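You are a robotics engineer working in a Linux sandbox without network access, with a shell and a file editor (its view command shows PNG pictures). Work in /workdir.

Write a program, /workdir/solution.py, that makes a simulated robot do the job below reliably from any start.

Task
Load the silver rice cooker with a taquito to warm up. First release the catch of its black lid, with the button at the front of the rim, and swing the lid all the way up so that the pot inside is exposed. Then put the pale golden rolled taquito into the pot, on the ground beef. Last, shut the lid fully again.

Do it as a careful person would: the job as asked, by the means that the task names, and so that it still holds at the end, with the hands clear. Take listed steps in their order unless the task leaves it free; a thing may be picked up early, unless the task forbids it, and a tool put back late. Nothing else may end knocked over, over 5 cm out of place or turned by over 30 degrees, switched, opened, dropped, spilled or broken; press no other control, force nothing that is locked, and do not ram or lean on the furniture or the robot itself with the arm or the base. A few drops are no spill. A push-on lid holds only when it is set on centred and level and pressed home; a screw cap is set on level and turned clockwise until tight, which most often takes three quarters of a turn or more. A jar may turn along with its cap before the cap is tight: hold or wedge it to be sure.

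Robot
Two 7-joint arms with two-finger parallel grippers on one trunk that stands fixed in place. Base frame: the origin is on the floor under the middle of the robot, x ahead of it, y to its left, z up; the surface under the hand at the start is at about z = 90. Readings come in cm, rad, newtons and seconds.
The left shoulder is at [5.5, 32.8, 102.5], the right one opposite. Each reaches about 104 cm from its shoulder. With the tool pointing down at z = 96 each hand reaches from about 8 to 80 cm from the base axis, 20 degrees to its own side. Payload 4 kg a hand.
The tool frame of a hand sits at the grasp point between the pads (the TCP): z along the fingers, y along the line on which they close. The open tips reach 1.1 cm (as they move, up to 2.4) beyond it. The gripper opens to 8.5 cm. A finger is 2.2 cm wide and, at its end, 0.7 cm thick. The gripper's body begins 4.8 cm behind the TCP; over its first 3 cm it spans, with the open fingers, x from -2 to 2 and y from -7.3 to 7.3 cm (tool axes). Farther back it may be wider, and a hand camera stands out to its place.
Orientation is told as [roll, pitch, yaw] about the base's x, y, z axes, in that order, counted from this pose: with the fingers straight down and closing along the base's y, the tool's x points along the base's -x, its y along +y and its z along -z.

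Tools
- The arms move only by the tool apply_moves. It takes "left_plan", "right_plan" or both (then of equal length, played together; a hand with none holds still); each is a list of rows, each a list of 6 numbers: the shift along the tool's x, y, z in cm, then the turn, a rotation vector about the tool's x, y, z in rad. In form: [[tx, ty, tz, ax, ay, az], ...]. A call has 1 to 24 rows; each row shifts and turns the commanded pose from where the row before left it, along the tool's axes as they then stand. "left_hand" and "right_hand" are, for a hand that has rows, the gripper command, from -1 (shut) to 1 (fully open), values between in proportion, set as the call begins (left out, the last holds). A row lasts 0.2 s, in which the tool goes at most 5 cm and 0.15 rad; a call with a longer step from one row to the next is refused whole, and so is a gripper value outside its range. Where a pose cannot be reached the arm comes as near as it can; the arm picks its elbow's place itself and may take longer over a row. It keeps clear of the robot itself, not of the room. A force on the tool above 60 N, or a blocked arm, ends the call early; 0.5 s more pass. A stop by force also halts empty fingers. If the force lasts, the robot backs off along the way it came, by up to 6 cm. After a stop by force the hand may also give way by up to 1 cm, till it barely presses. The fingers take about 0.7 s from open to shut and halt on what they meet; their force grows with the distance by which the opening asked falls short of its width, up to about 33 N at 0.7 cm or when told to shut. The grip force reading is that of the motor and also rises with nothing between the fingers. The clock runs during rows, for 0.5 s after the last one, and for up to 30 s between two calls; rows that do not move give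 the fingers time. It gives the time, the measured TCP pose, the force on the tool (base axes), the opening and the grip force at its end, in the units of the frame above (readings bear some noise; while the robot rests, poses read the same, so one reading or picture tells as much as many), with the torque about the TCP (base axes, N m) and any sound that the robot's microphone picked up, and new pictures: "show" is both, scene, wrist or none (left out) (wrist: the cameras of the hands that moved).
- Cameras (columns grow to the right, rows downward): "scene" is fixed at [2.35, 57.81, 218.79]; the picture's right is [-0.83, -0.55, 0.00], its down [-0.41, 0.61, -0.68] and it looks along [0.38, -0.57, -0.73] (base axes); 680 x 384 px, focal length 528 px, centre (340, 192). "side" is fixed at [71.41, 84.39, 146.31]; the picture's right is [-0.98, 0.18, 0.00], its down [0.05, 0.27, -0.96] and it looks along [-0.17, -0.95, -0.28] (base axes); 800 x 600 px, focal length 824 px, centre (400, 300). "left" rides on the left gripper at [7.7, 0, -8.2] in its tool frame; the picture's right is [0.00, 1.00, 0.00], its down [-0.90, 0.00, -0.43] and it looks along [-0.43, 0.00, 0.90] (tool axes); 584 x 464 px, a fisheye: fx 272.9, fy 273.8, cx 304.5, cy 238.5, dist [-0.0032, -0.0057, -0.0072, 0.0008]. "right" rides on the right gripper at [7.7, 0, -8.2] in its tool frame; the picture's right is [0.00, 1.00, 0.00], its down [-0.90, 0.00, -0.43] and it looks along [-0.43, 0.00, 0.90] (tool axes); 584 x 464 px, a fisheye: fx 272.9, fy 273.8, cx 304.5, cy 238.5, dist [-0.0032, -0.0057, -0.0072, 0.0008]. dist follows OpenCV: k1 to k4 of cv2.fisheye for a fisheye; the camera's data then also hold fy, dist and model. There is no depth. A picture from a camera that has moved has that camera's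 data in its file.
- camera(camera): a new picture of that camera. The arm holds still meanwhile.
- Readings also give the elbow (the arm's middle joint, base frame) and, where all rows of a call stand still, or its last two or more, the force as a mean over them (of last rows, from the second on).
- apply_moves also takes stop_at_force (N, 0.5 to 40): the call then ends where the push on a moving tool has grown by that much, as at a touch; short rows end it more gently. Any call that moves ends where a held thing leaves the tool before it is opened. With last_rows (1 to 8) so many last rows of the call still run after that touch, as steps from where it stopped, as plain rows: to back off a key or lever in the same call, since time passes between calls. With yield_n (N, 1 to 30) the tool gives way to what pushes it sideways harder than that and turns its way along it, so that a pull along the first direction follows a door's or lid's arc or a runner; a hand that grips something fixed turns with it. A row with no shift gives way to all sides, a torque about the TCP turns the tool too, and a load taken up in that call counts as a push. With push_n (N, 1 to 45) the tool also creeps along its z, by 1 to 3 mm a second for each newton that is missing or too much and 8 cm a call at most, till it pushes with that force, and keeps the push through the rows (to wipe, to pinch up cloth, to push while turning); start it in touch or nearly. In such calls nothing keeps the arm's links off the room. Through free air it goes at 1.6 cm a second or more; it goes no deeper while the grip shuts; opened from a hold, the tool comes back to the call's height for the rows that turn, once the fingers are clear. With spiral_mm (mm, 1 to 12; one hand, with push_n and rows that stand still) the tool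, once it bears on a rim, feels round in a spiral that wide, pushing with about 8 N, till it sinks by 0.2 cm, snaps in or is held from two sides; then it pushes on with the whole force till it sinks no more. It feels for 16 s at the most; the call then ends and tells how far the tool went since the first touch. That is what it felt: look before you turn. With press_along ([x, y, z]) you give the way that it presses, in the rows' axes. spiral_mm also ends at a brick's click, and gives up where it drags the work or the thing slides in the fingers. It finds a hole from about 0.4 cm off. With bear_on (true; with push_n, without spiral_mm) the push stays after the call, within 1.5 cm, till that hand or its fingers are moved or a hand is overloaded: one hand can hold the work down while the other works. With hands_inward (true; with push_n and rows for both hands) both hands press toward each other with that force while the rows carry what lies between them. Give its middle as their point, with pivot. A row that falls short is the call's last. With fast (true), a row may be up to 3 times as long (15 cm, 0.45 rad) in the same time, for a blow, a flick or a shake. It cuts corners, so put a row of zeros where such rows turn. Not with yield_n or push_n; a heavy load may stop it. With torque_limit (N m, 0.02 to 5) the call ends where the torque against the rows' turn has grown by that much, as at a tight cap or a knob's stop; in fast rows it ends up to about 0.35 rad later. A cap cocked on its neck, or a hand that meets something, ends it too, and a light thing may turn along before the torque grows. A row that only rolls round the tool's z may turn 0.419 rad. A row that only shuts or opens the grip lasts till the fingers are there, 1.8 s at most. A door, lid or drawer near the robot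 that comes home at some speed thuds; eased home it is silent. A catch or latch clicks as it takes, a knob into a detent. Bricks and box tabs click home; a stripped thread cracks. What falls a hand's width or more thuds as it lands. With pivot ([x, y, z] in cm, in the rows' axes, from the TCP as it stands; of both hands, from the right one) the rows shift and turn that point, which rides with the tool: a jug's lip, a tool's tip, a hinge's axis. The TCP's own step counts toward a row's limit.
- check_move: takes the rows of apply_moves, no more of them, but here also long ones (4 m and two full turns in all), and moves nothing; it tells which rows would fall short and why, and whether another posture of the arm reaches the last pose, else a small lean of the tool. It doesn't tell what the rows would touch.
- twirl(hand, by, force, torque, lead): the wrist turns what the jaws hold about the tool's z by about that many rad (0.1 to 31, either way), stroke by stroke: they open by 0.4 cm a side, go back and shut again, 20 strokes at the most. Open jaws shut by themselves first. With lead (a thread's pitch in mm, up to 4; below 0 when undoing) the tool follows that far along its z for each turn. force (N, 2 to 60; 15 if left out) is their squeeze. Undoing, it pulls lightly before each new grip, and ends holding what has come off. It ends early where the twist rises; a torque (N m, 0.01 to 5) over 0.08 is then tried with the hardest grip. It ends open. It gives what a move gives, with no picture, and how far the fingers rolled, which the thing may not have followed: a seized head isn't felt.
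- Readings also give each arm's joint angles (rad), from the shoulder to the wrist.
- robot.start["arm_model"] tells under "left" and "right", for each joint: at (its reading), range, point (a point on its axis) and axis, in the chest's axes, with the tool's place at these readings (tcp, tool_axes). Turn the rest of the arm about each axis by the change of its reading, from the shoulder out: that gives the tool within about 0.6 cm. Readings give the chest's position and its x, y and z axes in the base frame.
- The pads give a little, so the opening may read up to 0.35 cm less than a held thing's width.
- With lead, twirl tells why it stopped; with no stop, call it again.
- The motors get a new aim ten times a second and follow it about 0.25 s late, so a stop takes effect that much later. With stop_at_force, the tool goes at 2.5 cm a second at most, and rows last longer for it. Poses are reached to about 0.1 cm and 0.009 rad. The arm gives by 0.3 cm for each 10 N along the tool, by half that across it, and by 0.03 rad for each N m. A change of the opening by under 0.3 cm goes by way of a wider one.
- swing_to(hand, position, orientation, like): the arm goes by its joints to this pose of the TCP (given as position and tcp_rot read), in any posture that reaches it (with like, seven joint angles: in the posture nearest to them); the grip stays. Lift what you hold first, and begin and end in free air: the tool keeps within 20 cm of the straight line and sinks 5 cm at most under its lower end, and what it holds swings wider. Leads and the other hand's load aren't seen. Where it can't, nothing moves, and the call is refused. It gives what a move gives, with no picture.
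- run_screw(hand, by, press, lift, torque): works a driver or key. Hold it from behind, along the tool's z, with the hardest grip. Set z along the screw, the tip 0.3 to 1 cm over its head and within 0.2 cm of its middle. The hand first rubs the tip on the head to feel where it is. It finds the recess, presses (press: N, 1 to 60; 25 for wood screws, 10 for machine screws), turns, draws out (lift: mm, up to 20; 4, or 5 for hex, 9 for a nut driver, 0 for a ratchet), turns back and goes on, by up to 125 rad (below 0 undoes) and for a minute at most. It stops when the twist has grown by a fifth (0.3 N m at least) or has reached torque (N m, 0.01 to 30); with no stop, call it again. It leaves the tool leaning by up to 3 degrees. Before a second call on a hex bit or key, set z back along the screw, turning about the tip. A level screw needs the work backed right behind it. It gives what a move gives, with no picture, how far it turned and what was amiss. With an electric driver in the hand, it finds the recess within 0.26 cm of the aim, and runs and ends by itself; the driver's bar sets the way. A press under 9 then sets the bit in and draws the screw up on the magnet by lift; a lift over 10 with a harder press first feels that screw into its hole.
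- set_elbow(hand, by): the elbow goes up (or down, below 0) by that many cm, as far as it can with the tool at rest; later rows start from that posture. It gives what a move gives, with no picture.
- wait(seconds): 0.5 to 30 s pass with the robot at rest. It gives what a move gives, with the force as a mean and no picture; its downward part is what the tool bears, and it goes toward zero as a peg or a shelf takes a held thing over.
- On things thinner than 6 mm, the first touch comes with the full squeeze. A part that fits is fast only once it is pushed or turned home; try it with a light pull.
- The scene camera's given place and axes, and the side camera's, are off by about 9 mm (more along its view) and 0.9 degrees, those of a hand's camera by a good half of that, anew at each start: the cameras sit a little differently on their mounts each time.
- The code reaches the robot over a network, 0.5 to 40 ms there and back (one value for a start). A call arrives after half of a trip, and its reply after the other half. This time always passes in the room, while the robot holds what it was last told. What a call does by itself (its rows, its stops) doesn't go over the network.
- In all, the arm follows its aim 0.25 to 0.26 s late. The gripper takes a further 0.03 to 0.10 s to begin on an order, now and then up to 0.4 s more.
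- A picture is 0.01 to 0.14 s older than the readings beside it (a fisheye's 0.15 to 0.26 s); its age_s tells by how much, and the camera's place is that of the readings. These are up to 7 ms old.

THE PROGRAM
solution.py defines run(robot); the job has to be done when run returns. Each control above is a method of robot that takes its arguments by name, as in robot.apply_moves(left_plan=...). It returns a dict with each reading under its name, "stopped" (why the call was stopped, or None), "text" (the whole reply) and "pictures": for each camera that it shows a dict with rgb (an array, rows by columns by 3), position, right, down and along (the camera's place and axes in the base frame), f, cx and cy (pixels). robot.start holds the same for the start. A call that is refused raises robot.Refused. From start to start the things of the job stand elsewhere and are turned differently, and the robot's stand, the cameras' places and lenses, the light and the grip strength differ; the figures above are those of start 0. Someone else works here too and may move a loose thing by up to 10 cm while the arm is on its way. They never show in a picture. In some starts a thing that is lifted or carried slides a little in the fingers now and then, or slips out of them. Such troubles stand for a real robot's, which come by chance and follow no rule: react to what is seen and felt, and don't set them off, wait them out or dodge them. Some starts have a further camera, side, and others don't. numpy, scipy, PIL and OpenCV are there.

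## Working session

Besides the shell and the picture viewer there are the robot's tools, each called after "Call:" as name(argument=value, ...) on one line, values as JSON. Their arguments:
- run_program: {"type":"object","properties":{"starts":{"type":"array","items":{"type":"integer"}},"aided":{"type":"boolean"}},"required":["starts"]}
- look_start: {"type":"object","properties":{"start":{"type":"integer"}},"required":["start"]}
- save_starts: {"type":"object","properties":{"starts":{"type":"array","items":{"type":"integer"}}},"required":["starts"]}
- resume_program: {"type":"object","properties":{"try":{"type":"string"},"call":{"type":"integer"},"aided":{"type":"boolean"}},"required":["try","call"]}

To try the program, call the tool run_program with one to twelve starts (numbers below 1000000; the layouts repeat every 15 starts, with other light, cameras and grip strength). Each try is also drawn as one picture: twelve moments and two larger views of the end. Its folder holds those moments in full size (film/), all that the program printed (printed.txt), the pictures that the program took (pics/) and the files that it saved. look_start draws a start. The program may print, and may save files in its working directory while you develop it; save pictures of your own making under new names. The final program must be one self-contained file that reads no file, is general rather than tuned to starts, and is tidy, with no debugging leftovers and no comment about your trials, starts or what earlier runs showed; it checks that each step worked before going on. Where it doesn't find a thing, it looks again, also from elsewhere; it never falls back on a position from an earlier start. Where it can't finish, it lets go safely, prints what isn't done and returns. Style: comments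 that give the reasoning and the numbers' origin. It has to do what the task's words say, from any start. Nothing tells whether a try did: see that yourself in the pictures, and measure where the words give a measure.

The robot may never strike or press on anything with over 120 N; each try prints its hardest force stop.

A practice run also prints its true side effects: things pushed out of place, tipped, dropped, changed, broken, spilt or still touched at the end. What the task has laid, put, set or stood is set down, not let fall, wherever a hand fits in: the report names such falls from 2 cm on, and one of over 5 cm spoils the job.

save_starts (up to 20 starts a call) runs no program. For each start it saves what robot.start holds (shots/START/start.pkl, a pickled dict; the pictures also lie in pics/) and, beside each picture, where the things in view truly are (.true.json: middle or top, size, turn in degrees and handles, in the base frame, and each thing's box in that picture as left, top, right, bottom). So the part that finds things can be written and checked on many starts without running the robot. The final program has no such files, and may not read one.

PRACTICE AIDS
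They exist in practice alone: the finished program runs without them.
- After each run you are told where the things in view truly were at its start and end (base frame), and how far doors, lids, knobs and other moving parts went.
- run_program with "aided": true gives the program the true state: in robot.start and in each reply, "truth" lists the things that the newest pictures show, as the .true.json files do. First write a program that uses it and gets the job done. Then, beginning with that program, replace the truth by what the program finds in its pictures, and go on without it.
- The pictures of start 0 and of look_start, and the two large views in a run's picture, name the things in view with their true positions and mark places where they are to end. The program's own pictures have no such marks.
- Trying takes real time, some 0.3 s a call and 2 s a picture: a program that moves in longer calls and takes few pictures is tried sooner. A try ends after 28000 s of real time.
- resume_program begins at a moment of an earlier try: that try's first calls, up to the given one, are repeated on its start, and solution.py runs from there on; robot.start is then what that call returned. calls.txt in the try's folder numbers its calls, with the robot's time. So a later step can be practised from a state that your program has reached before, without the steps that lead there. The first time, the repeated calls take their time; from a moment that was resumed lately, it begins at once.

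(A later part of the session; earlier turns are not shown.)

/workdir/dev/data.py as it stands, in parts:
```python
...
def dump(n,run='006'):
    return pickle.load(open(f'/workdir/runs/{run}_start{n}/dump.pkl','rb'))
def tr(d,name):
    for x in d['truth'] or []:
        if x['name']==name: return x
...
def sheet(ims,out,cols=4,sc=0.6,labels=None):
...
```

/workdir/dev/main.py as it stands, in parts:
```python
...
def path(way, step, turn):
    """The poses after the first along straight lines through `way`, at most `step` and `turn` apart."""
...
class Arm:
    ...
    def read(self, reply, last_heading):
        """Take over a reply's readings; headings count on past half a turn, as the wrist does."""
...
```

```bash
cd /workdir; ls runs/019_start3; tail -40 runs/019_start3/log.txt | cut -c1-330; cat runs/019_start3/printed.txt | tail; tail -30 runs/019_start3/calls.txt | cut -c1-250
```

```text
calls.txt
dump.pkl
film
film.png
log.txt
pics
printed.txt
solution.py
wall.txt
  find_taquito [47.12 14.16 90.95] 1.17 1.0
check every row is in reach
pic 11 [ 48.25  16.48 102.64] -112.75 [47.2, 14.1, 90.9] 67.0 tilt 0
  find_taquito [46.98 14.07 90.95] 1.17 1.0
pic 12 [48.13 16.71 95.97] -112.9 [47.2, 14.1, 90.9] 67.0 tilt 0
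  find_taquito [47.02 14.05 90.95] 1.17 1.0
   apply_moves 67.2 [47.2, 14.71, 92.33] [-1.6, 0.0, 0.8] 5.05 stopped in row 11 (left hand): the force on the tool changed by as muc []
pic 13 [ 44.61   8.46 110.11] -34.14 [45.1, 8.2, 108.3] 146.0 tilt 0
  front_end 6.5
  find_cooker 72.55 6.8 -0.57
INJ drop 3 -14
   apply_moves 78.0 [57.73, 8.5, 110.06] [0.6, 0.7, -0.4] 4.27  ['heard: thud']
pic 14 [ 64.19  12.3  113.27] -33.98 [53.6, 7.3, 90.9] 24.0 tilt 0
  find_taquito None
pic 15 [ 60.24  10.04 113.23] -14.29 [53.6, 7.3, 90.9] 24.0 tilt 0
  find_taquito None
pic 16 [ 64.78  16.72 113.38] -53.76 [53.6, 7.3, 90.9] 24.0 tilt 0
  find_taquito None
pic 17 [ 42.11  12.16 117.69] 25.07 [53.6, 7.3, 90.9] 24.0 tilt 0
  find_taquito [53.44  7.31 90.95] -2.73 1.0
check every row is in reach
pic 18 [ 50.89   6.2  102.56] 23.53 [53.6, 7.3, 90.9] 24.0 tilt 0
  find_taquito [53.5   7.31 90.95] -2.73 1.0
pic 19 [50.99  6.06 95.97] 23.77 [53.6, 7.3, 90.9] 24.0 tilt 0
  find_taquito [53.48  7.27 90.95] -2.73 1.0
   apply_moves 105.6 [52.6, 6.95, 92.33] [-0.9, 0.3, 0.8] 5.06 stopped in row 10 (left hand): the force on the tool changed by as muc []
pic 20 [ 44.43   8.58 109.96] -33.83 [45.2, 8.1, 108.3] -33.0 tilt 0
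  front_end 7.0
  find_cooker 72.55 6.85 -0.57
pic 21 [ 64.25  12.25 113.38] -33.81 [72.0, 6.7, 103.5] -34.0 tilt 10
  find_taquito [ 72.38   6.4  103.55] 2.56 0.93
pic 22 [ 51.91  20.72 114.2 ] -34.12 [72.0, 6.7, 103.5] -34.0 tilt 10
  find_cooker 72.5 6.75 -0.6
pic 23 [ 51.83  20.79 114.32] -34.24 [72.0, 6.7, 103.5] -34.0 tilt 10
  find_cooker 72.5 6.7 -0.6
   apply_moves 150.3 [64.03, 3.3, 111.58] [-0.1, 0.4, 1.1] 0.0 stopped in row 16 (right hand): the force on the tool changed by as mu ['heard: click, thud']
pic 24 [ 51.81  20.81 114.33] -34.24 [73.0, 8.2, 95.0] -33.0 tilt 90
  find_cooker 72.5 6.65 -0.6
  lid_angle None
  pot_in_sight 0.0
Looking for it again: the taquito slipped out of the fingers.
Done: the taquito was laid on the beef and the lid is shut.
There was a thud while the lid came down: the taquito may have sunk into the beef.
83 106.3 s apply_moves
84 108.3 s apply_moves
85 109.8 s apply_moves
86 112.7 s apply_moves
87 113.7 s wait
88 113.7 s camera
89 115.9 s apply_moves
90 116.6 s apply_moves
91 118.7 s apply_moves
92 120.4 s apply_moves
93 121.3 s apply_moves
94 122.8 s apply_moves
95 123.8 s wait
96 123.8 s camera
97 125.6 s apply_moves
98 126.6 s wait
99 126.6 s camera
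100 128.2 s apply_moves
101 135.4 s swing_to
102 136.1 s apply_moves
103 137.1 s wait
104 137.1 s camera
105 138.9 s apply_moves
106 142.4 s apply_moves
107 146.5 s apply_moves
108 150.3 s apply_moves
109 151.9 s apply_moves
110 152.6 s apply_moves
111 153.6 s wait
112 153.6 s camera
```

```bash
cd /workdir; cat dev/data.py; for d in runs/018_start* runs/019_start*; do echo "== $d"; grep -E "^INJ" $d/log.txt | tr '\n' ';'; echo; grep -E "^pic.*, (10[0-9]|9[4-9])\.[0-9]\] -?[0-9.]+ tilt" $d/log.txt | grep -v "108\.[0-9]\] " | sed 's/.*\] -\?[0-9.]* \[/[/' | tr '\n' ';'; echo; grep find_cooker $d/log.txt | tail -1; done
```

```text
import pickle,numpy as np,glob,cv2
def dump(n,run='006'):
    return pickle.load(open(f'/workdir/runs/{run}_start{n}/dump.pkl','rb'))
def tr(d,name):
    for x in d['truth'] or []:
        if x['name']==name: return x
def get(tag,ns=range(1,13),run='006'):
    return [(n,d) for n in ns for d in dump(n,run) if d['tag']==tag]
def sheet(ims,out,cols=4,sc=0.6,labels=None):
    ims=[cv2.resize(np.ascontiguousarray(i),None,fx=sc,fy=sc,interpolation=cv2.INTER_AREA if sc<1 else cv2.INTER_LINEAR) for i in ims]
    h=max(i.shape[0] for i in ims);w=max(i.shape[1] for i in ims)
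    W=np.zeros((h*((len(ims)+cols-1)//cols),w*cols,3),np.uint8)
    for k,i in enumerate(ims):
        if i.ndim==2: i=np.dstack([i]*3)
        i=np.ascontiguousarray(i)
        if labels: cv2.putText(i,str(labels[k]),(3,12),0,0.45,(0,255,255),1)
        W[(k//cols)*h:(k//cols)*h+i.shape[0],(k%cols)*w:(k%cols)*w+i.shape[1]]=i
    cv2.imwrite(out,W[:,:,::-1])
== runs/018_start1
INJ 1 None 0 0;
[45.5, 8.5, 109.1] -35.0 tilt 1;[72.5, 6.9, 103.2] -33.0 tilt 2;[72.5, 6.9, 103.2] -33.0 tilt 2;[72.5, 6.9, 103.2] -33.0 tilt 2;[72.5, 6.9, 103.1] -32.0 tilt 2;[72.6, 6.9, 103.0] -32.0 tilt 2;[72.6, 6.9, 103.0] -31.0 tilt 2;[72.6, 6.9, 102.9] -31.0 tilt 3;[72.6, 6.9, 102.8] -31.0 tilt 4;[72.6, 6.9, 102.8] -31.0 tilt 4;
  find_cooker 72.65 6.6 -0.61
== runs/018_start10
INJ 10 105.6 0 25;
[82.4, 1.8, 103.7] 171.0 tilt 1;[82.5, 2.0, 103.6] 170.0 tilt 6;[82.5, 2.0, 103.5] 170.0 tilt 6;[82.5, 2.0, 103.5] 170.0 tilt 6;[82.5, 2.0, 103.5] 170.0 tilt 7;[82.5, 2.0, 103.4] 170.0 tilt 7;[82.5, 2.0, 103.3] 170.0 tilt 4;[82.5, 1.9, 103.2] 170.0 tilt 2;[82.5, 1.9, 103.1] 170.0 tilt 0;[82.4, 1.9, 103.0] 170.0 tilt 1;
  find_cooker 82.7 1.85 -0.59
== runs/018_start12
INJ 12 105.6 0 -25;
[45.5, 13.3, 109.0] -33.0 tilt 1;[72.5, 12.1, 103.9] -58.0 tilt 0;[72.6, 12.1, 103.6] -60.0 tilt 11;[72.6, 12.1, 103.6] -60.0 tilt 11;[72.6, 12.1, 103.6] -60.0 tilt 11;[72.7, 12.1, 103.5] -61.0 tilt 17;[72.7, 12.1, 103.4] -61.0 tilt 18;[72.7, 12.1, 103.3] -61.0 tilt 19;[72.7, 12.1, 103.2] -61.0 tilt 19;[72.8, 12.1, 103.1] -61.0 tilt 19;[72.8, 12.1, 103.1] -61.0 tilt 19;
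  find_cooker 72.55 11.9 -0.6
== runs/018_start2
INJ 2 None 0 0;
[77.2, 6.8, 103.4] -32.0 tilt 11;[77.2, 6.8, 103.3] -32.0 tilt 10;[77.2, 6.8, 103.3] -32.0 tilt 10;[77.2, 6.7, 103.2] -32.0 tilt 10;[77.2, 6.7, 103.2] -32.0 tilt 11;[77.2, 6.7, 103.1] -32.0 tilt 11;[77.2, 6.7, 103.0] -32.0 tilt 11;[77.2, 6.7, 103.0] -32.0 tilt 11;[77.2, 6.8, 102.9] -32.0 tilt 11;
  find_cooker 77.65 6.75 -0.59
== runs/018_start3
INJ 3 105.6 0 0;
[72.2, 7.0, 103.8] -34.0 tilt 0;[72.0, 6.7, 103.5] -35.0 tilt 18;[72.0, 6.7, 103.5] -35.0 tilt 18;[72.0, 6.7, 103.5] -35.0 tilt 18;[72.1, 6.7, 103.4] -35.0 tilt 17;[72.1, 6.7, 103.4] -35.0 tilt 16;[72.1, 6.7, 103.3] -35.0 tilt 16;[72.1, 6.7, 103.2] -35.0 tilt 15;[72.1, 6.7, 103.2] -35.0 tilt 15;[72.1, 6.7, 103.1] -35.0 tilt 15;
  find_cooker 72.45 6.7 -0.6
== runs/018_start5
INJ 5 105.6 0 0;
[77.5, 7.0, 103.8] -34.0 tilt 0;[77.6, 7.1, 103.6] -33.0 tilt 5;[77.6, 7.1, 103.6] -33.0 tilt 6;[77.6, 7.1, 103.5] -32.0 tilt 7;[77.6, 7.2, 103.5] -32.0 tilt 8;[77.6, 7.2, 103.5] -32.0 tilt 9;[77.6, 7.2, 103.4] -32.0 tilt 10;[77.6, 7.2, 103.3] -32.0 tilt 11;[77.7, 7.2, 103.2] -31.0 tilt 13;[77.7, 7.3, 103.2] -31.0 tilt 15;
  find_cooker 77.7 6.8 -0.6
== runs/018_start6
INJ 6 106.2 0 0;
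[77.4, 7.0, 104.6] 145.0 tilt 0;[77.2, 6.7, 103.5] 145.0 tilt 15;[77.2, 6.7, 103.5] 145.0 tilt 15;[77.2, 6.7, 103.5] 145.0 tilt 15;[77.2, 6.7, 103.4] 145.0 tilt 14;[77.2, 6.7, 103.4] 145.0 tilt 13;[77.2, 6.7, 103.3] 145.0 tilt 12;[77.2, 6.7, 103.3] 145.0 tilt 11;[77.2, 6.7, 103.2] 145.0 tilt 11;[77.3, 6.7, 103.2] 145.0 tilt 10;
  find_cooker 77.7 6.65 -0.6
== runs/018_start7
INJ 7 106.2 0 0;
[82.4, 6.7, 104.6] -34.0 tilt 1;[82.3, 6.6, 103.5] -34.0 tilt 12;[82.3, 6.6, 103.5] -34.0 tilt 12;[82.3, 6.6, 103.5] -34.0 tilt 12;[82.3, 6.6, 103.5] -34.0 tilt 13;[82.3, 6.6, 103.4] -34.0 tilt 13;[82.3, 6.6, 103.3] -34.0 tilt 12;[82.3, 6.6, 103.2] -34.0 tilt 11;[82.4, 6.6, 103.2] -34.0 tilt 11;[82.4, 6.6, 103.1] -34.0 tilt 11;
  find_cooker 82.6 6.65 -0.6
== runs/018_start8
INJ 8 105.6 -3 0;
[83.9, 9.7, 103.9] -34.0 tilt 0;[83.7, 9.4, 103.6] -35.0 tilt 22;[83.7, 9.4, 103.6] -35.0 tilt 22;[83.6, 9.3, 103.6] -36.0 tilt 23;[83.6, 9.3, 103.5] -36.0 tilt 24;[83.6, 9.3, 103.4] -36.0 tilt 26;[83.6, 9.3, 103.4] -36.0 tilt 27;[83.6, 9.3, 103.3] -36.0 tilt 28;[83.6, 9.3, 103.2] -36.0 tilt 29;[83.5, 9.3, 103.1] -36.0 tilt 30;
  find_cooker 82.55 6.95 -0.6
== runs/018_start9
INJ 9 105.6 3 0;
[70.9, 9.6, 103.8] 146.0 tilt 0;[70.3, 8.6, 102.7] 145.0 tilt 77;[70.3, 8.6, 102.6] 145.0 tilt 77;[70.3, 8.6, 102.6] 145.0 tilt 77;[70.3, 8.7, 102.6] 145.0 tilt 75;[70.3, 8.7, 102.6] 145.0 tilt 74;[70.3, 8.7, 102.5] 145.0 tilt 73;[70.3, 8.7, 102.5] 145.0 tilt 73;[70.3, 8.7, 102.5] 145.0 tilt 72;[71.0, 9.7, 94.9] 145.0 tilt 0;
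  find_cooker 72.7 11.85 -0.59
== runs/019_start1
INJ drop 1 -6.5;
[67.3, 7.6, 105.2] -42.0 tilt 30;[67.3, 7.6, 105.1] -42.0 tilt 30;[67.4, 7.5, 105.0] -43.0 tilt 30;[67.6, 7.4, 104.9] -44.0 tilt 31;[67.6, 7.4, 104.8] -45.0 tilt 32;[67.7, 7.4, 104.7] -45.0 tilt 32;[71.2, 7.3, 103.3] -39.0 tilt 10;[71.2, 7.3, 103.2] -39.0 tilt 10;[71.2, 7.3, 103.2] -39.0 tilt 10;[71.2, 7.3, 103.1] -39.0 tilt 11;
  find_cooker 72.65 6.6 -0.6
== runs/019_start12
INJ miss 12 (0, 2.7);
[72.1, 11.8, 103.5] -35.0 tilt 17;[72.1, 11.8, 103.5] -35.0 tilt 17;[72.1, 11.8, 103.5] -35.0 tilt 17;[72.1, 11.8, 103.4] -35.0 tilt 16;
  find_cooker 72.55 11.9 -0.61
== runs/019_start13
INJ miss 13 (0, 7);
[82.3, 6.6, 103.5] 145.0 tilt 14;[82.3, 6.6, 103.5] 145.0 tilt 14;[82.3, 6.6, 103.5] 145.0 tilt 14;[82.3, 6.6, 103.4] 145.0 tilt 13;
  find_cooker 82.55 6.65 -0.6
== runs/019_start14
INJ drop 14 99;

  find_cooker 77.65 1.75 -0.57
== runs/019_start2
INJ drop 2 -9.5;
[76.9, 6.8, 103.6] 145.0 tilt 65;[76.9, 6.8, 103.6] 145.0 tilt 65;[76.9, 6.8, 103.6] 145.0 tilt 65;[77.0, 6.8, 103.5] 145.0 tilt 63;
  find_cooker 77.65 6.75 -0.61
== runs/019_start3
INJ drop 3 -14;
[72.0, 6.7, 103.5] -34.0 tilt 10;[72.0, 6.7, 103.5] -34.0 tilt 10;[72.0, 6.7, 103.5] -34.0 tilt 10;[73.0, 8.2, 95.0] -33.0 tilt 90;
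  find_cooker 72.5 6.65 -0.6
== runs/019_start5
INJ drop 5 -4.5;
[73.6, 8.2, 105.0] -40.0 tilt 37;[73.6, 8.2, 105.0] -40.0 tilt 37;[73.6, 8.2, 105.0] -40.0 tilt 37;[74.1, 7.6, 104.6] -45.0 tilt 25;[74.1, 7.6, 104.6] -45.0 tilt 25;[74.3, 7.5, 104.5] -46.0 tilt 25;[74.3, 7.5, 104.5] -46.0 tilt 25;[74.4, 7.5, 104.4] -47.0 tilt 26;
  find_cooker 77.7 6.8 -0.6
== runs/019_start6
INJ drop 6 -1.8;
[75.9, 7.8, 103.3] 145.0 tilt 8;[75.9, 7.8, 103.3] 145.0 tilt 8;[75.9, 7.8, 103.3] 145.0 tilt 8;[75.9, 7.8, 103.2] 145.0 tilt 8;
  find_cooker 77.65 6.75 -0.61
== runs/019_start7
INJ button 7 1;INJ raise 7 1;INJ latch 7 1;
[82.2, 6.6, 103.5] -35.0 tilt 16;[82.2, 6.6, 103.5] -35.0 tilt 16;[82.2, 6.6, 103.5] -35.0 tilt 16;[82.3, 6.6, 103.4] -35.0 tilt 15;[82.3, 6.6, 103.4] -35.0 tilt 15;[82.3, 6.6, 103.3] -35.0 tilt 14;
  find_cooker 82.65 6.7 -0.6
== runs/019_start9
INJ miss 9 (-3, 0);

  find_cooker 72.65 11.9 -0.59
```

```bash
cd /workdir; for d in runs/014_start* runs/015_start11 runs/016_start11 runs/017_start11; do echo "== $d"; ls $d | tr '\n' ' '; echo; tail -14 $d/log.txt | cut -c1-220; done
```

```text
== runs/014_start11
calls.txt dump.pkl film.png log.txt printed.txt solution.py 
  front_end 6.8
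  find_cooker 82.55 6.8 -0.57
   apply_moves 81.1 [81.76, 7.25, 105.09] [-0.3, 0.6, 1.2] 1.99 stopped in row 12 (left hand): the force on the tool changed by as muc []
pic 14 [ 74.45  12.51 113.15] -34.61 [82.4, 6.9, 103.3] -33.0
  find_taquito [ 82.99   6.56 103.25] 2.6 0.92
pic 15 [ 61.97  20.78 114.48] -33.93 [82.4, 6.9, 103.2] -33.0
  find_cooker 82.6 6.75 -0.6
  lid_angle 1.59
   apply_moves 115.6 [74.09, 3.36, 113.95] [0.4, -0.9, 0.6] 0.04  ['heard: thud']
   apply_moves 119.0 [74.17, 3.33, 111.6] [-1.1, 0.0, 2.2] 0.04 stopped in row 15 (right hand): the force on the tool changed by as mu ['heard: click']
pic 16 [ 61.93  20.9  114.26] -34.55 [83.6, 8.7, 94.9] -31.0
  find_cooker 82.6 6.75 -0.59
  lid_angle None
  pot_in_sight 0.0
== runs/014_start4
calls.txt dump.pkl film.png log.txt printed.txt solution.py 
pic 10 [ 50.     3.63 110.87] -34.18 [50.6, 3.2, 109.1] 146.0
  front_end 6.9
  find_cooker 77.8 1.85 -0.58
   apply_moves 69.2 [76.59, 2.48, 104.98] [0.3, -0.5, 1.2] 2.0 stopped in row 11 (left hand): the force on the tool changed by as muc []
pic 11 [ 69.54   7.36 113.46] -34.14 [77.2, 2.2, 103.4] 148.0
  find_taquito [ 77.9    1.73 103.25] 2.59 0.91
pic 12 [ 56.97  15.85 114.04] -34.04 [77.2, 2.2, 103.4] 148.0
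  find_cooker 77.7 1.85 -0.59
  lid_angle 1.52
   apply_moves 106.5 [69.3, -1.63, 111.63] [-0.2, 0.7, 2.0] 0.01 stopped in row 15 (right hand): the force on the tool changed by as mu ['heard: click']
pic 13 [ 56.87  15.76 114.29] -34.0 [77.2, 2.2, 103.3] 148.0
  find_cooker 77.7 1.85 -0.6
  lid_angle None
  pot_in_sight 0.0
== runs/014_start53
calls.txt dump.pkl film.png log.txt printed.txt solution.py 
pic 10 [ 54.84   8.6  110.53] -33.77 [55.5, 8.2, 108.8] -34.0
  front_end 6.8
  find_cooker 82.6 6.8 -0.56
   apply_moves 71.4 [81.75, 7.22, 104.8] [-1.2, 0.2, 1.0] 1.98 stopped in row 14 (left hand): the force on the tool changed by as muc []
pic 11 [ 74.19  12.27 113.32] -34.41 [82.5, 6.8, 103.2] -34.0
  find_taquito [ 83.01   6.37 103.25] 2.58 0.85
pic 12 [ 61.87  20.65 114.26] -33.94 [82.5, 6.8, 103.2] -34.0
  find_cooker 82.6 6.7 -0.6
  lid_angle 1.54
   apply_moves 111.0 [74.14, 3.25, 111.62] [0.3, -0.1, 2.2] 0.0 stopped in row 16 (right hand): the force on the tool changed by as mu ['heard: click']
pic 13 [ 61.95  20.76 114.24] -33.88 [82.5, 6.8, 103.1] -34.0
  find_cooker 82.55 6.75 -0.6
  lid_angle None
  pot_in_sight 0.0
== runs/014_start60
calls.txt dump.pkl film.png log.txt printed.txt solution.py 
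pic 13 [ 49.96   3.03 110.78] -34.31 [50.5, 2.7, 109.1] -34.0
  front_end 6.9
  find_cooker 77.7 1.75 -0.57
   apply_moves 81.1 [76.91, 2.45, 104.95] [0.8, 0.3, 0.4] 2.02 stopped in row 12 (left hand): the force on the tool changed by as muc []
pic 14 [ 69.54   7.35 113.18] -34.14 [77.5, 2.1, 103.4] -32.0
  find_taquito [ 78.2    1.71 103.25] 2.61 0.99
pic 15 [ 57.05  15.52 114.07] -33.88 [77.5, 2.1, 103.4] -32.0
  find_cooker 77.8 1.6 -0.6
  lid_angle 1.54
   apply_moves 119.5 [69.36, -1.95, 111.62] [-0.2, 0.8, 1.5] 0.01 stopped in row 14 (right hand): the force on the tool changed by as mu ['heard: click']
pic 16 [ 57.17  15.79 114.33] -34.69 [77.5, 2.1, 103.2] -31.0
  find_cooker 77.75 1.65 -0.6
  lid_angle None
  pot_in_sight 0.0
== runs/015_start11
calls.txt film film.png pics printed.txt solution.py 
== runs/016_start11
calls.txt film film.png pics printed.txt solution.py 
== runs/017_start11
calls.txt film film.png pics printed.txt solution.py tail: cannot open 'runs/015_start11/log.txt' for reading: No such file or directory
tail: cannot open 'runs/016_start11/log.txt' for reading: No such file or directory
tail: cannot open 'runs/017_start11/log.txt' for reading: No such file or directory
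```

```bash
cd /workdir; cat > dev/v2.py <<'E'
import sys; sys.path.insert(0,'/workdir/dev')
from data import *
ims=[];lab=[]
for run,n in (('019',3),('019',7),('019',12),('019',13)):
    d=dump(n,run)['views']
    for v in d:
        t=tr(v,'taquito')
        if t and 103<t['centre'][2]<104 and abs(v['p'][2]-113.3)<0.5:
            ims.append(v['pic']['rgb'][110:300,180:430]); lab.append(f'{run} {n}'); break
sheet(ims,'/workdir/m0.png',cols=2,sc=2.6,labels=lab)
E
python3 dev/v2.py
```

```text
(no output)
```

View /workdir/m0.png

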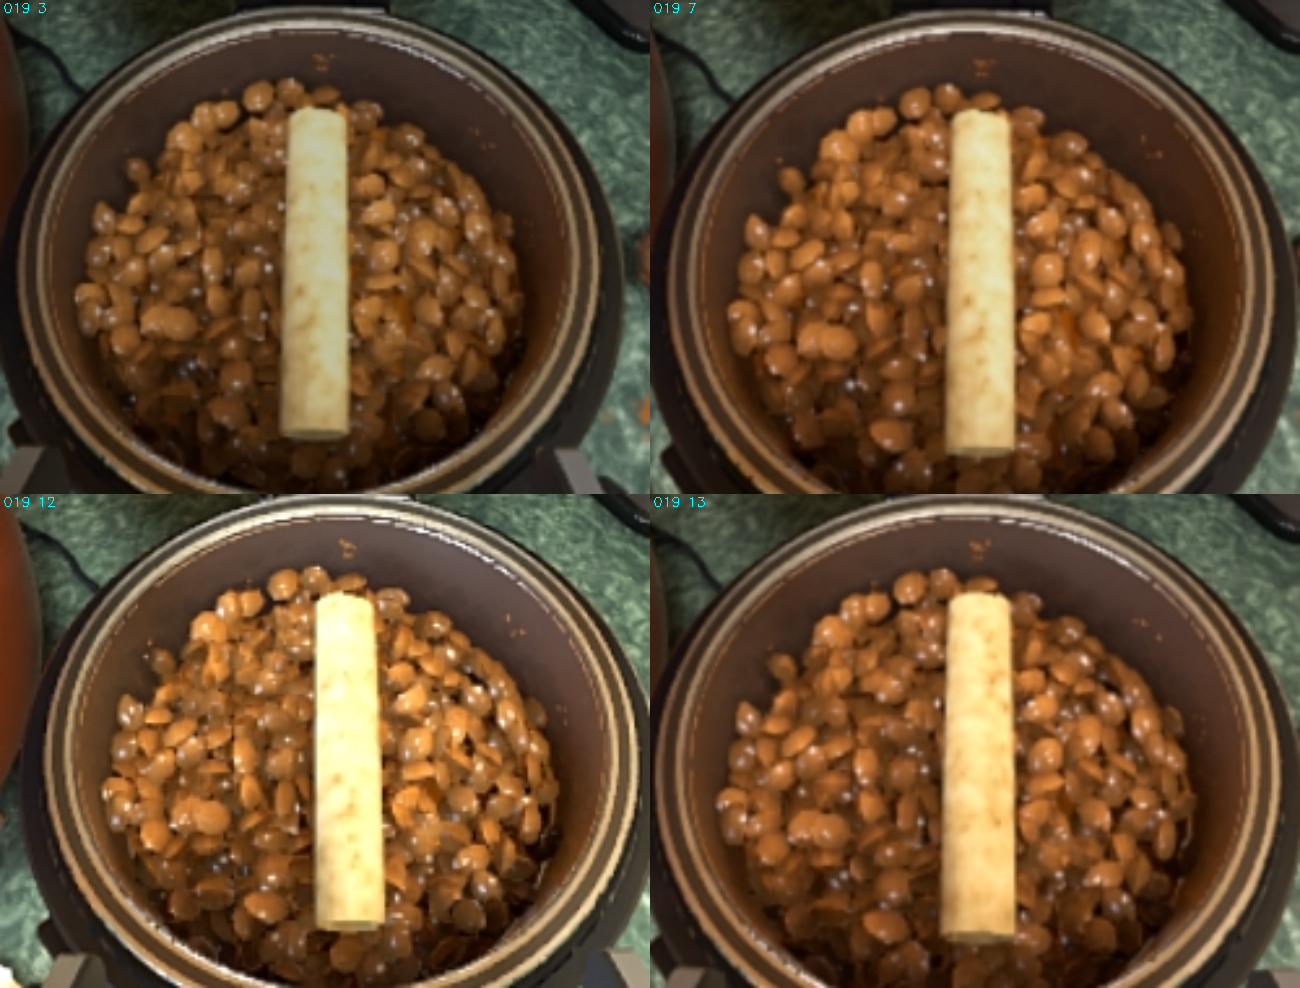

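```bash
cd /workdir; for n in 015 016 017; do echo "== $n"; cut -c1-200 runs/${n}_start11/printed.txt | head -60; done; cat dev/x1.py; tail -25 runs/018_start9/log.txt | cut -c1-200; grep -E "^pic" runs/014_start11/log.txt | cut -c1-100 | head -12;  grep -E "^pic" runs/018_start9/log.txt | cut -c1-100 | head -12
```

```text
== 015
Traceback (most recent call last):
  File "solution.py", line 856, in run
    r=tq(); print([x['name'] for x in r['truth']])
  File "solution.py", line 854, in tq
    print('   ',r['clock'],[(x['name'],x['centre'],x.get('yaw'),x.get('tilt'),x.get('now')) for x in r['truth'] if x['name'] in('taquito','rice cooker lid','inner pot')]); return r
                ~^^^^^^^^^
KeyError: 'clock'
== 016
    [('rice cooker lid', [93.5, -0.7, 116.6], None, None, 91.0), ('taquito', [82.5, 6.9, 103.2], -33.0, 5, None), ('inner pot', [82.5, 6.8, 99.8], -125.0, 0, None)]
['rice cooker lid', 'taquito', 'inner pot', 'lid release button', 'black air fryer heat dial', 'orange air fryer timer dial', 'potato wedge bag', 'rice cooker', 'orange air fryer heat dial', 'black ai
Traceback (most recent call last):
  File "solution.py", line 857, in run
    show('arc',robot.apply_moves(**right.plan(path([right.pose,*arc],1.5,0.13)),stop_at_force=15)); tq()
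               ~~~~~~~~~~~~~~~~~^^^^^^^^^^^^^^^^^^^^^^^^^^^^^^^^^^^^^^^^^^^^^^^^^^^^^^^^^^^^^^^^^
Refused: the controller broke the call off; the robot may have moved
== 017
grip 0.62 0.1
REFUSED apply_moves
down 118.2 0.62 0.0
    [('rice cooker lid', [82.9, 6.5, 109.4], None, None, 8.0), ('taquito', [82.5, 6.8, 103.1], -33.0, 6, None), ('inner pot', [82.5, 6.8, 99.8], -125.0, 0, None)]
REFUSED apply_moves
down 137.7 0.59 0.1
    [('rice cooker lid', [82.9, 6.5, 109.5], None, None, 9.0), ('taquito', [82.5, 6.8, 102.9], -33.0, 10, None), ('inner pot', [82.5, 6.8, 99.8], -125.0, 0, None)]
REFUSED apply_moves
down 157.1 0.61 0.0
    [('rice cooker lid', [82.9, 6.5, 109.3], None, None, 7.8), ('taquito', [82.6, 6.9, 102.7], -32.0, 10, None), ('inner pot', [82.5, 6.8, 99.8], -125.0, 0, None)]
REFUSED apply_moves
down 178.0 0.58 0.4
    [('rice cooker lid', [82.9, 6.5, 109.4], None, None, 8.5), ('taquito', [82.6, 6.9, 102.7], -32.0, 10, None), ('inner pot', [82.5, 6.8, 99.8], -125.0, 0, None)]
_LAY={0: (37.0, -26.6), 1: (30.9, -1.4), 2: (42.1, 10.3), 3: (43.0, 17.0), 4: (35.5, 2.9), 5: (39.7, 5.4), 6: (50.8, 15.2), 7: (54.3, 15.5), 8: (41.7, -8.8), 9: (27.1, -0.4), 10: (54.8, 5.7), 11: (51.7, 3.3), 12: (37.1, 11.7), 13: (39.5, -12.6), 14: (42.6, -11.7)}
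_VAR={1:(None,0,0),2:(None,0,0),3:(105.6,0,0),5:(105.6,0,0),6:(106.2,0,0),7:(106.2,0,0),8:(105.6,-3,0),9:(105.6,3,0),10:(105.6,0,25),12:(105.6,0,-25)}
_lay=Job.lay
def _layout(s):
    for _ in range(1):
        t=[x for x in s.robot.start['truth'] if x['name']=='taquito'][0]['centre']
    return min(_LAY,key=lambda n:np.hypot(_LAY[n][0]-t[0],_LAY[n][1]-t[1]))
def _lay2(s,ahead):
    z,side,turn=_VAR[_layout(s)]; _log('INJ',_layout(s),z,side,turn)
    if z is None: return _lay(s,ahead)
    over=s.over_beef(ahead)
    over=Pose(s.cooker.point(0,over.position[2],side),s.cooker.heading+rad(turn),CARRY_TILT).shifted(-ahead)
    s.left.go(over)
    s.left.feel(over.shifted(up=z-over.position[2]),touch=2.5,step=0.2)
    s.look()
    s.let_go(); s.left.go(over.shifted(-1.3,3.5))
Job.lay=_lay2
def _shut(s):
    s.face_cooker(); right,cooker=s.right,s.cooker
    def tips_at(angle, above, beside, tilt):
        return Pose(cooker.lid_point(angle, 16.5, above, beside), cooker.heading + rad(80), tilt).shifted(along_fingers=-TIP)
    level, behind = rad(87), LID_THICKNESS + 1.6
    arc = [tips_at(rad(a), LID_THICKNESS, 5.5, rad(60 + 0.3 * a)) for a in range(80, 0, -10)]
    right.grip(0); right.swing(tips_at(LID_UP, -10, 14, level), like=[0.4, 0.5, 0.7, 1.8, -2.1, 1.3, 2.1])
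    right.go(tips_at(LID_UP, behind, 13, level)); right.follow(tips_at(LID_UP, behind, 5.5, level),step=2); s.look()
    for k in range(6):
        right.follow(*arc,step=1.6); right.follow(*arc[::-1][1:],step=1.6); s.look()
Job.shut_lid=_shut
  pot_in_sight 0.59
pic 7 [ 39.95  21.97 121.94] -80.05 [27.1, -0.4, 90.9] 106.0 tilt 0
  find_taquito [27.14 -0.54 90.95] 1.83 1.0
check every row is in reach
pic 8 [ 26.3    2.18 102.76] -75.2 [27.1, -0.4, 90.9] 106.0 tilt 0
  find_taquito [27.04 -0.39 90.95] 1.84 1.0
pic 9 [26.33  2.23 96.22] -74.63 [27.1, -0.4, 90.9] 106.0 tilt 0
  find_taquito [27.01 -0.4  90.95] 1.84 1.0
   apply_moves 55.9 [26.81, 0.17, 92.31] [1.3, 0.6, 0.5] 5.04 stopped in row 10 (left hand): the force on the tool changed by as muc []
pic 10 [ 44.88  13.75 110.55] -34.36 [45.4, 13.4, 108.9] 145.0 tilt 0
  front_end 6.7
  find_cooker 72.55 11.9 -0.57
INJ 9 105.6 3 0
pic 11 [ 70.34   9.91 105.54] -34.31 [70.9, 9.6, 103.8] 146.0 tilt 0
pic 12 [ 64.31  17.39 113.36] -34.1 [70.3, 8.6, 102.7] 145.0 tilt 77
  find_taquito [ 70.52   8.62 103.25] 2.56 0.93
pic 13 [ 52.03  25.92 114.29] -34.31 [70.3, 8.6, 102.6] 145.0 tilt 77
  find_cooker 72.7 11.85 -0.59
pic 14 [ 52.02  25.92 114.29] -34.31 [70.3, 8.6, 102.6] 145.0 tilt 77
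pic 15 [ 52.02  25.91 114.29] -34.31 [70.3, 8.7, 102.6] 145.0 tilt 75
pic 16 [ 52.02  25.91 114.29] -34.37 [70.3, 8.7, 102.6] 145.0 tilt 74
pic 17 [ 52.03  25.91 114.29] -34.37 [70.3, 8.7, 102.5] 145.0 tilt 73
pic 18 [ 52.02  25.91 114.29] -34.31 [70.3, 8.7, 102.5] 145.0 tilt 73
pic 19 [ 52.02  25.91 114.29] -34.42 [70.3, 8.7, 102.5] 145.0 tilt 72
pic 20 [ 52.02  25.91 114.29] -34.31 [71.0, 9.7, 94.9] 145.0 tilt 0
pic 0 [ 41.96  17.98 113.95] 19.9 [51.7, 3.3, 90.9] -10.0
pic 1 [ 41.97   9.95 114.07] -80.06 [51.7, 3.3, 90.9] -10.0
pic 2 [ 40.19  22.16 121.98] -80.24 [51.7, 3.3, 90.9] -10.0
pic 3 [ 47.79  19.97 122.02] -21.76 [51.7, 3.3, 90.9] -10.0
pic 4 [ 48.1   19.98 122.02] -21.83 [51.7, 3.3, 90.9] -10.0
pic 5 [ 61.88  20.67 114.29] -34.05 [51.7, 3.3, 90.9] -10.0
pic 6 [ 62.    20.87 114.24] -34.17 [51.7, 3.3, 90.9] -10.0
pic 7 [ 39.96  22.11 122.04] -80.06 [51.7, 3.3, 90.9] -10.0
pic 8 [ 49.15   3.59 102.6 ] -10.56 [51.7, 3.3, 90.9] -10.0
pic 9 [48.87  3.75 96.08] -9.95 [51.4, -4.0, 90.9] -7.0
pic 10 [ 39.95   4.92 121.97] -20.03 [51.4, -4.0, 90.9] -7.0
pic 11 [ 48.58  -3.35 102.64] -7.41 [51.4, -4.0, 90.9] -7.0
pic 0 [ 42.13  17.93 114.02] 19.94 [27.1, -0.4, 90.9] 106.0 tilt 0
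pic 1 [ 41.89  10.06 114.01] -80.12 [27.1, -0.4, 90.9] 106.0 tilt 0
pic 2 [ 39.99  21.92 122.01] -79.96 [27.1, -0.4, 90.9] 106.0 tilt 0
pic 3 [ 47.98  20.04 121.99] -21.77 [27.1, -0.4, 90.9] 106.0 tilt 0
pic 4 [ 47.97  20.04 122.  ] -21.77 [27.1, -0.4, 90.9] 106.0 tilt 0
pic 5 [ 51.98  25.76 114.24] -34.07 [27.1, -0.4, 90.9] 106.0 tilt 0
pic 6 [ 51.97  25.83 114.28] -33.73 [27.1, -0.4, 90.9] 106.0 tilt 0
pic 7 [ 39.95  21.97 121.94] -80.05 [27.1, -0.4, 90.9] 106.0 tilt 0
pic 8 [ 26.3    2.18 102.76] -75.2 [27.1, -0.4, 90.9] 106.0 tilt 0
pic 9 [26.33  2.23 96.22] -74.63 [27.1, -0.4, 90.9] 106.0 tilt 0
pic 10 [ 44.88  13.75 110.55] -34.36 [45.4, 13.4, 108.9] 145.0 tilt 0
pic 11 [ 70.34   9.91 105.54] -34.31 [70.9, 9.6, 103.8] 146.0 tilt 0
```

```bash
cd /workdir; for n in 3 12 13 7; do echo "== $n"; python3 -c "
w=eval(open('runs/019_start$n/wall.txt').read())
print(' '.join(f'{k}{c}:{t}' for k,c,t in w if t>3))"; done; python3 -c "
w=eval(open('runs/018_start9/wall.txt').read())
print(' '.join(f'{k}{c}:{t}' for k,c,t in w if t>3))" ; head -12 runs/019_start3/log.txt | cut -c1-150;  grep -E "^pic" runs/019_start3/log.txt | cut -c1-100 | head -13
```

```text
== 3
s8.8:4.1 s16.2:4.3 a38.9:15.3 a39.8:6.0 a120.4:59.7 a121.3:38.5 a122.8:64.0 w123.8:44.4 a125.6:77.4 w126.6:35.9 s135.4:9.6 a142.4:5.2 a146.5:176.0 a150.3:122.8 a151.9:3.1
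== 12
s8.4:4.4 s16.5:4.6 a39.6:17.0 a40.6:4.9 a60.6:3.2 a96.9:47.0 a98.6:72.6 a99.8:50.4 w100.8:19.7 a103.3:93.8 w104.3:46.8 a106.0:52.0 s113.4:10.9 a117.7:3.7 a121.2:5.4 a126.1:216.5 a129.6:160.4 a131.1:65.2 a131.9:25.2 w132.9:14.0
== 13
s8.8:4.2 s16.2:4.1 a40.4:9.4 a42.1:9.2 a57.6:5.5 a109.6:34.9 a110.5:35.1 a112.3:77.4 w113.3:31.2 a115.5:84.8 w116.5:42.1 a118.1:70.7 s125.0:9.5 a126.5:3.2 a132.8:5.1 a137.0:179.7 a140.4:169.4 a142.1:70.5 a142.8:8.5
== 7
s8.4:4.5 s16.5:4.7 a44.0:16.6 a54.6:5.0 a59.0:5.4 a86.0:3.2 a93.5:3.7 a95.0:48.9 a96.7:73.6 a97.6:40.9 w98.7:48.9 a101.2:110.4 w102.2:44.2 a103.8:76.1 s110.7:97.1 a117.6:4.7 a121.8:184.0 a123.2:62.8 a124.0:28.5 w125.0:15.5 s128.2:4.9 a135.2:6.0 a139.3:118.6 a143.2:116.0 a144.9:42.5
s8.4:7.1 s16.7:7.0 a22.7:3.2 a31.3:3.5 w32.3:3.5 a39.8:24.9 a40.7:6.2 a45.4:3.7 a62.1:3.1 a65.6:3.7 a68.4:20.2 w69.5:57.5 a71.0:84.3 a72.0:58.2 a73.2:73.9 w74.2:98.3 a76.2:98.4 w77.3:64.4 a78.9:88.7 s86.2:11.8 a94.3:196.8 a97.6:202.1 w98.6:23.6 a103.0:220.1 a107.0:211.8 w108.1:53.3 a112.4:267.7 a115.7:179.9 w116.8:44.0 a120.3:166.9 a124.4:217.2 w125.4:15.7 a129.8:159.6 a133.2:146.7 w134.3:13.9 a137.8:64.8 a141.9:6.3
pic 0 [ 41.82  18.12 113.93] 19.93 [43.0, 17.0, 90.9] 68.0 tilt 0
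pic 1 [ 42.24   9.94 114.06] -79.89 [43.0, 17.0, 90.9] 68.0 tilt 0
pic 2 [ 40.03  22.07 121.87] -80.23 [43.0, 17.0, 90.9] 68.0 tilt 0
pic 3 [ 48.01  20.   122.2 ] -22.07 [43.0, 17.0, 90.9] 68.0 tilt 0
  fit_mount [ 0.49  0.23 -0.83  0.    0.   -0.  ]
pic 4 [ 48.03  19.98 122.03] -21.75 [43.0, 17.0, 90.9] 68.0 tilt 0
  find_cooker 72.55 6.75 -0.59
pic 5 [ 51.75  20.63 114.24] -34.14 [43.0, 17.0, 90.9] 68.0 tilt 0
  find_cooker 72.5 6.75 -0.6
   apply_moves 38.9 [61.21, 14.63, 102.51] [-2.7, 1.9, 0.6] 0.0 stopped in row 10 (left hand): the force on the tool changed by as muc ['heard: click'
pic 6 [ 51.89  20.77 113.97] -34.44 [43.0, 17.0, 90.9] 68.0 tilt 0
  find_cooker 72.5 6.75 -0.59
pic 0 [ 41.82  18.12 113.93] 19.93 [43.0, 17.0, 90.9] 68.0 tilt 0
pic 1 [ 42.24   9.94 114.06] -79.89 [43.0, 17.0, 90.9] 68.0 tilt 0
pic 2 [ 40.03  22.07 121.87] -80.23 [43.0, 17.0, 90.9] 68.0 tilt 0
pic 3 [ 48.01  20.   122.2 ] -22.07 [43.0, 17.0, 90.9] 68.0 tilt 0
pic 4 [ 48.03  19.98 122.03] -21.75 [43.0, 17.0, 90.9] 68.0 tilt 0
pic 5 [ 51.75  20.63 114.24] -34.14 [43.0, 17.0, 90.9] 68.0 tilt 0
pic 6 [ 51.89  20.77 113.97] -34.44 [43.0, 17.0, 90.9] 68.0 tilt 0
pic 7 [ 39.87  22.08 122.13] -80.12 [43.0, 17.0, 90.9] 68.0 tilt 0
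pic 8 [ 43.9   19.4  102.54] -111.92 [43.0, 17.0, 90.9] 68.0 tilt 0
pic 9 [44.19 19.76 96.15] -111.99 [47.2, 14.1, 90.9] 67.0 tilt 0
pic 10 [ 39.77   4.95 121.98] -20.37 [47.2, 14.1, 90.9] 67.0 tilt 0
pic 11 [ 48.25  16.48 102.64] -112.75 [47.2, 14.1, 90.9] 67.0 tilt 0
pic 12 [48.13 16.71 95.97] -112.9 [47.2, 14.1, 90.9] 67.0 tilt 0
```

```bash
cd /workdir; cat > dev/v2.py <<'E'
import sys; sys.path.insert(0,'/workdir/dev')
from data import *
d=dump(9,'018')['views']
ims=[d[k]['pic']['rgb'][215:345,200:410] for k in (13,18,19,20)]
sheet(ims,'/workdir/m0.png',cols=2,sc=3.2,labels=[13,18,19,20])
for k in (6,19,20):
    print(k,[ (x['name'],{a:b for a,b in x.items() if a not in('name','box')}) for x in d[k]['truth'] if any(w in x['name'] for w in('beef','pot','taq','cooker')) and 'potato' not in x['name']])
E
python3 dev/v2.py
```

```text
6 [('rice cooker lid', {'centre': [83.5, 4.3, 116.6], 'handles': [[86.9, 1.9, 118.5]], 'moves': 'turns', 'axis': [0.57, 0.82, 0.0], 'pivot': [81.5, 5.6, 105.7], 'now': 91.0, 'shut_open': [0.0, 91.0]}), ('taquito', {'centre': [27.1, -0.4, 90.9], 'size': [11.6, 2.0, 1.8], 'yaw': 106.0, 'tilt': 0, 'foot_top_z': [90.0, 91.8]}), ('inner pot', {'centre': [72.5, 11.8, 99.8], 'size': [18.8, 18.8, 12.4], 'yaw': -124.0, 'tilt': 0, 'foot_top_z': [93.6, 105.9]}), ('rice cooker', {'centre': [73.0, 11.4, 98.2], 'size': [22.5, 23.0, 16.4], 'yaw': -124.0, 'tilt': 0, 'foot_top_z': [90.0, 106.3]})]
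19 [('rice cooker lid', {'centre': [81.3, 5.8, 116.8], 'handles': [[84.2, 3.7, 119.7]], 'moves': 'turns', 'axis': [0.57, 0.82, 0.0], 'pivot': [81.5, 5.6, 105.7], 'now': 77.3, 'shut_open': [0.0, 91.0]}), ('taquito', {'centre': [70.3, 8.7, 102.5], 'size': [11.6, 2.0, 1.8], 'yaw': 145.0, 'tilt': 72, 'foot_top_z': [101.2, 103.7]}), ('inner pot', {'centre': [72.5, 11.8, 99.8], 'size': [18.8, 18.8, 12.4], 'yaw': -124.0, 'tilt': 0, 'foot_top_z': [93.6, 105.9]}), ('rice cooker', {'centre': [73.0, 11.4, 98.2], 'size': [22.5, 23.0, 16.4], 'yaw': -125.0, 'tilt': 0, 'foot_top_z': [90.0, 106.3]}), ('rice cooker cord', {'centre': [99.7, 17.3, 91.9], 'corners': [[115.8, 18.5, 100.2], [80.4, 21.9, 92.5], [79.8, 20.6, 92.8], [115.8, 18.5, 100.2]], 'top_z': 101.6})]
20 [('rice cooker lid', {'centre': [81.2, 5.8, 116.8], 'handles': [[84.1, 3.8, 119.7]], 'moves': 'turns', 'axis': [0.57, 0.82, 0.0], 'pivot': [81.5, 5.6, 105.7], 'now': 76.8, 'shut_open': [0.0, 91.0]}), ('taquito', {'centre': [71.0, 9.7, 94.9], 'size': [11.6, 2.0, 1.8], 'yaw': 145.0, 'tilt': 0, 'foot_top_z': [94.0, 95.8]}), ('inner pot', {'centre': [72.5, 11.8, 99.8], 'size': [18.8, 18.8, 12.4], 'yaw': -124.0, 'tilt': 0, 'foot_top_z': [93.6, 105.9]}), ('rice cooker', {'centre': [73.0, 11.4, 98.2], 'size': [22.5, 23.0, 16.4], 'yaw': -125.0, 'tilt': 0, 'foot_top_z': [90.0, 106.3]}), ('rice cooker cord', {'centre': [99.7, 17.3, 91.9], 'corners': [[115.8, 18.5, 100.2], [80.4, 21.9, 92.5], [79.8, 20.6, 92.8], [115.8, 18.5, 100.2]], 'top_z': 101.6})]
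```

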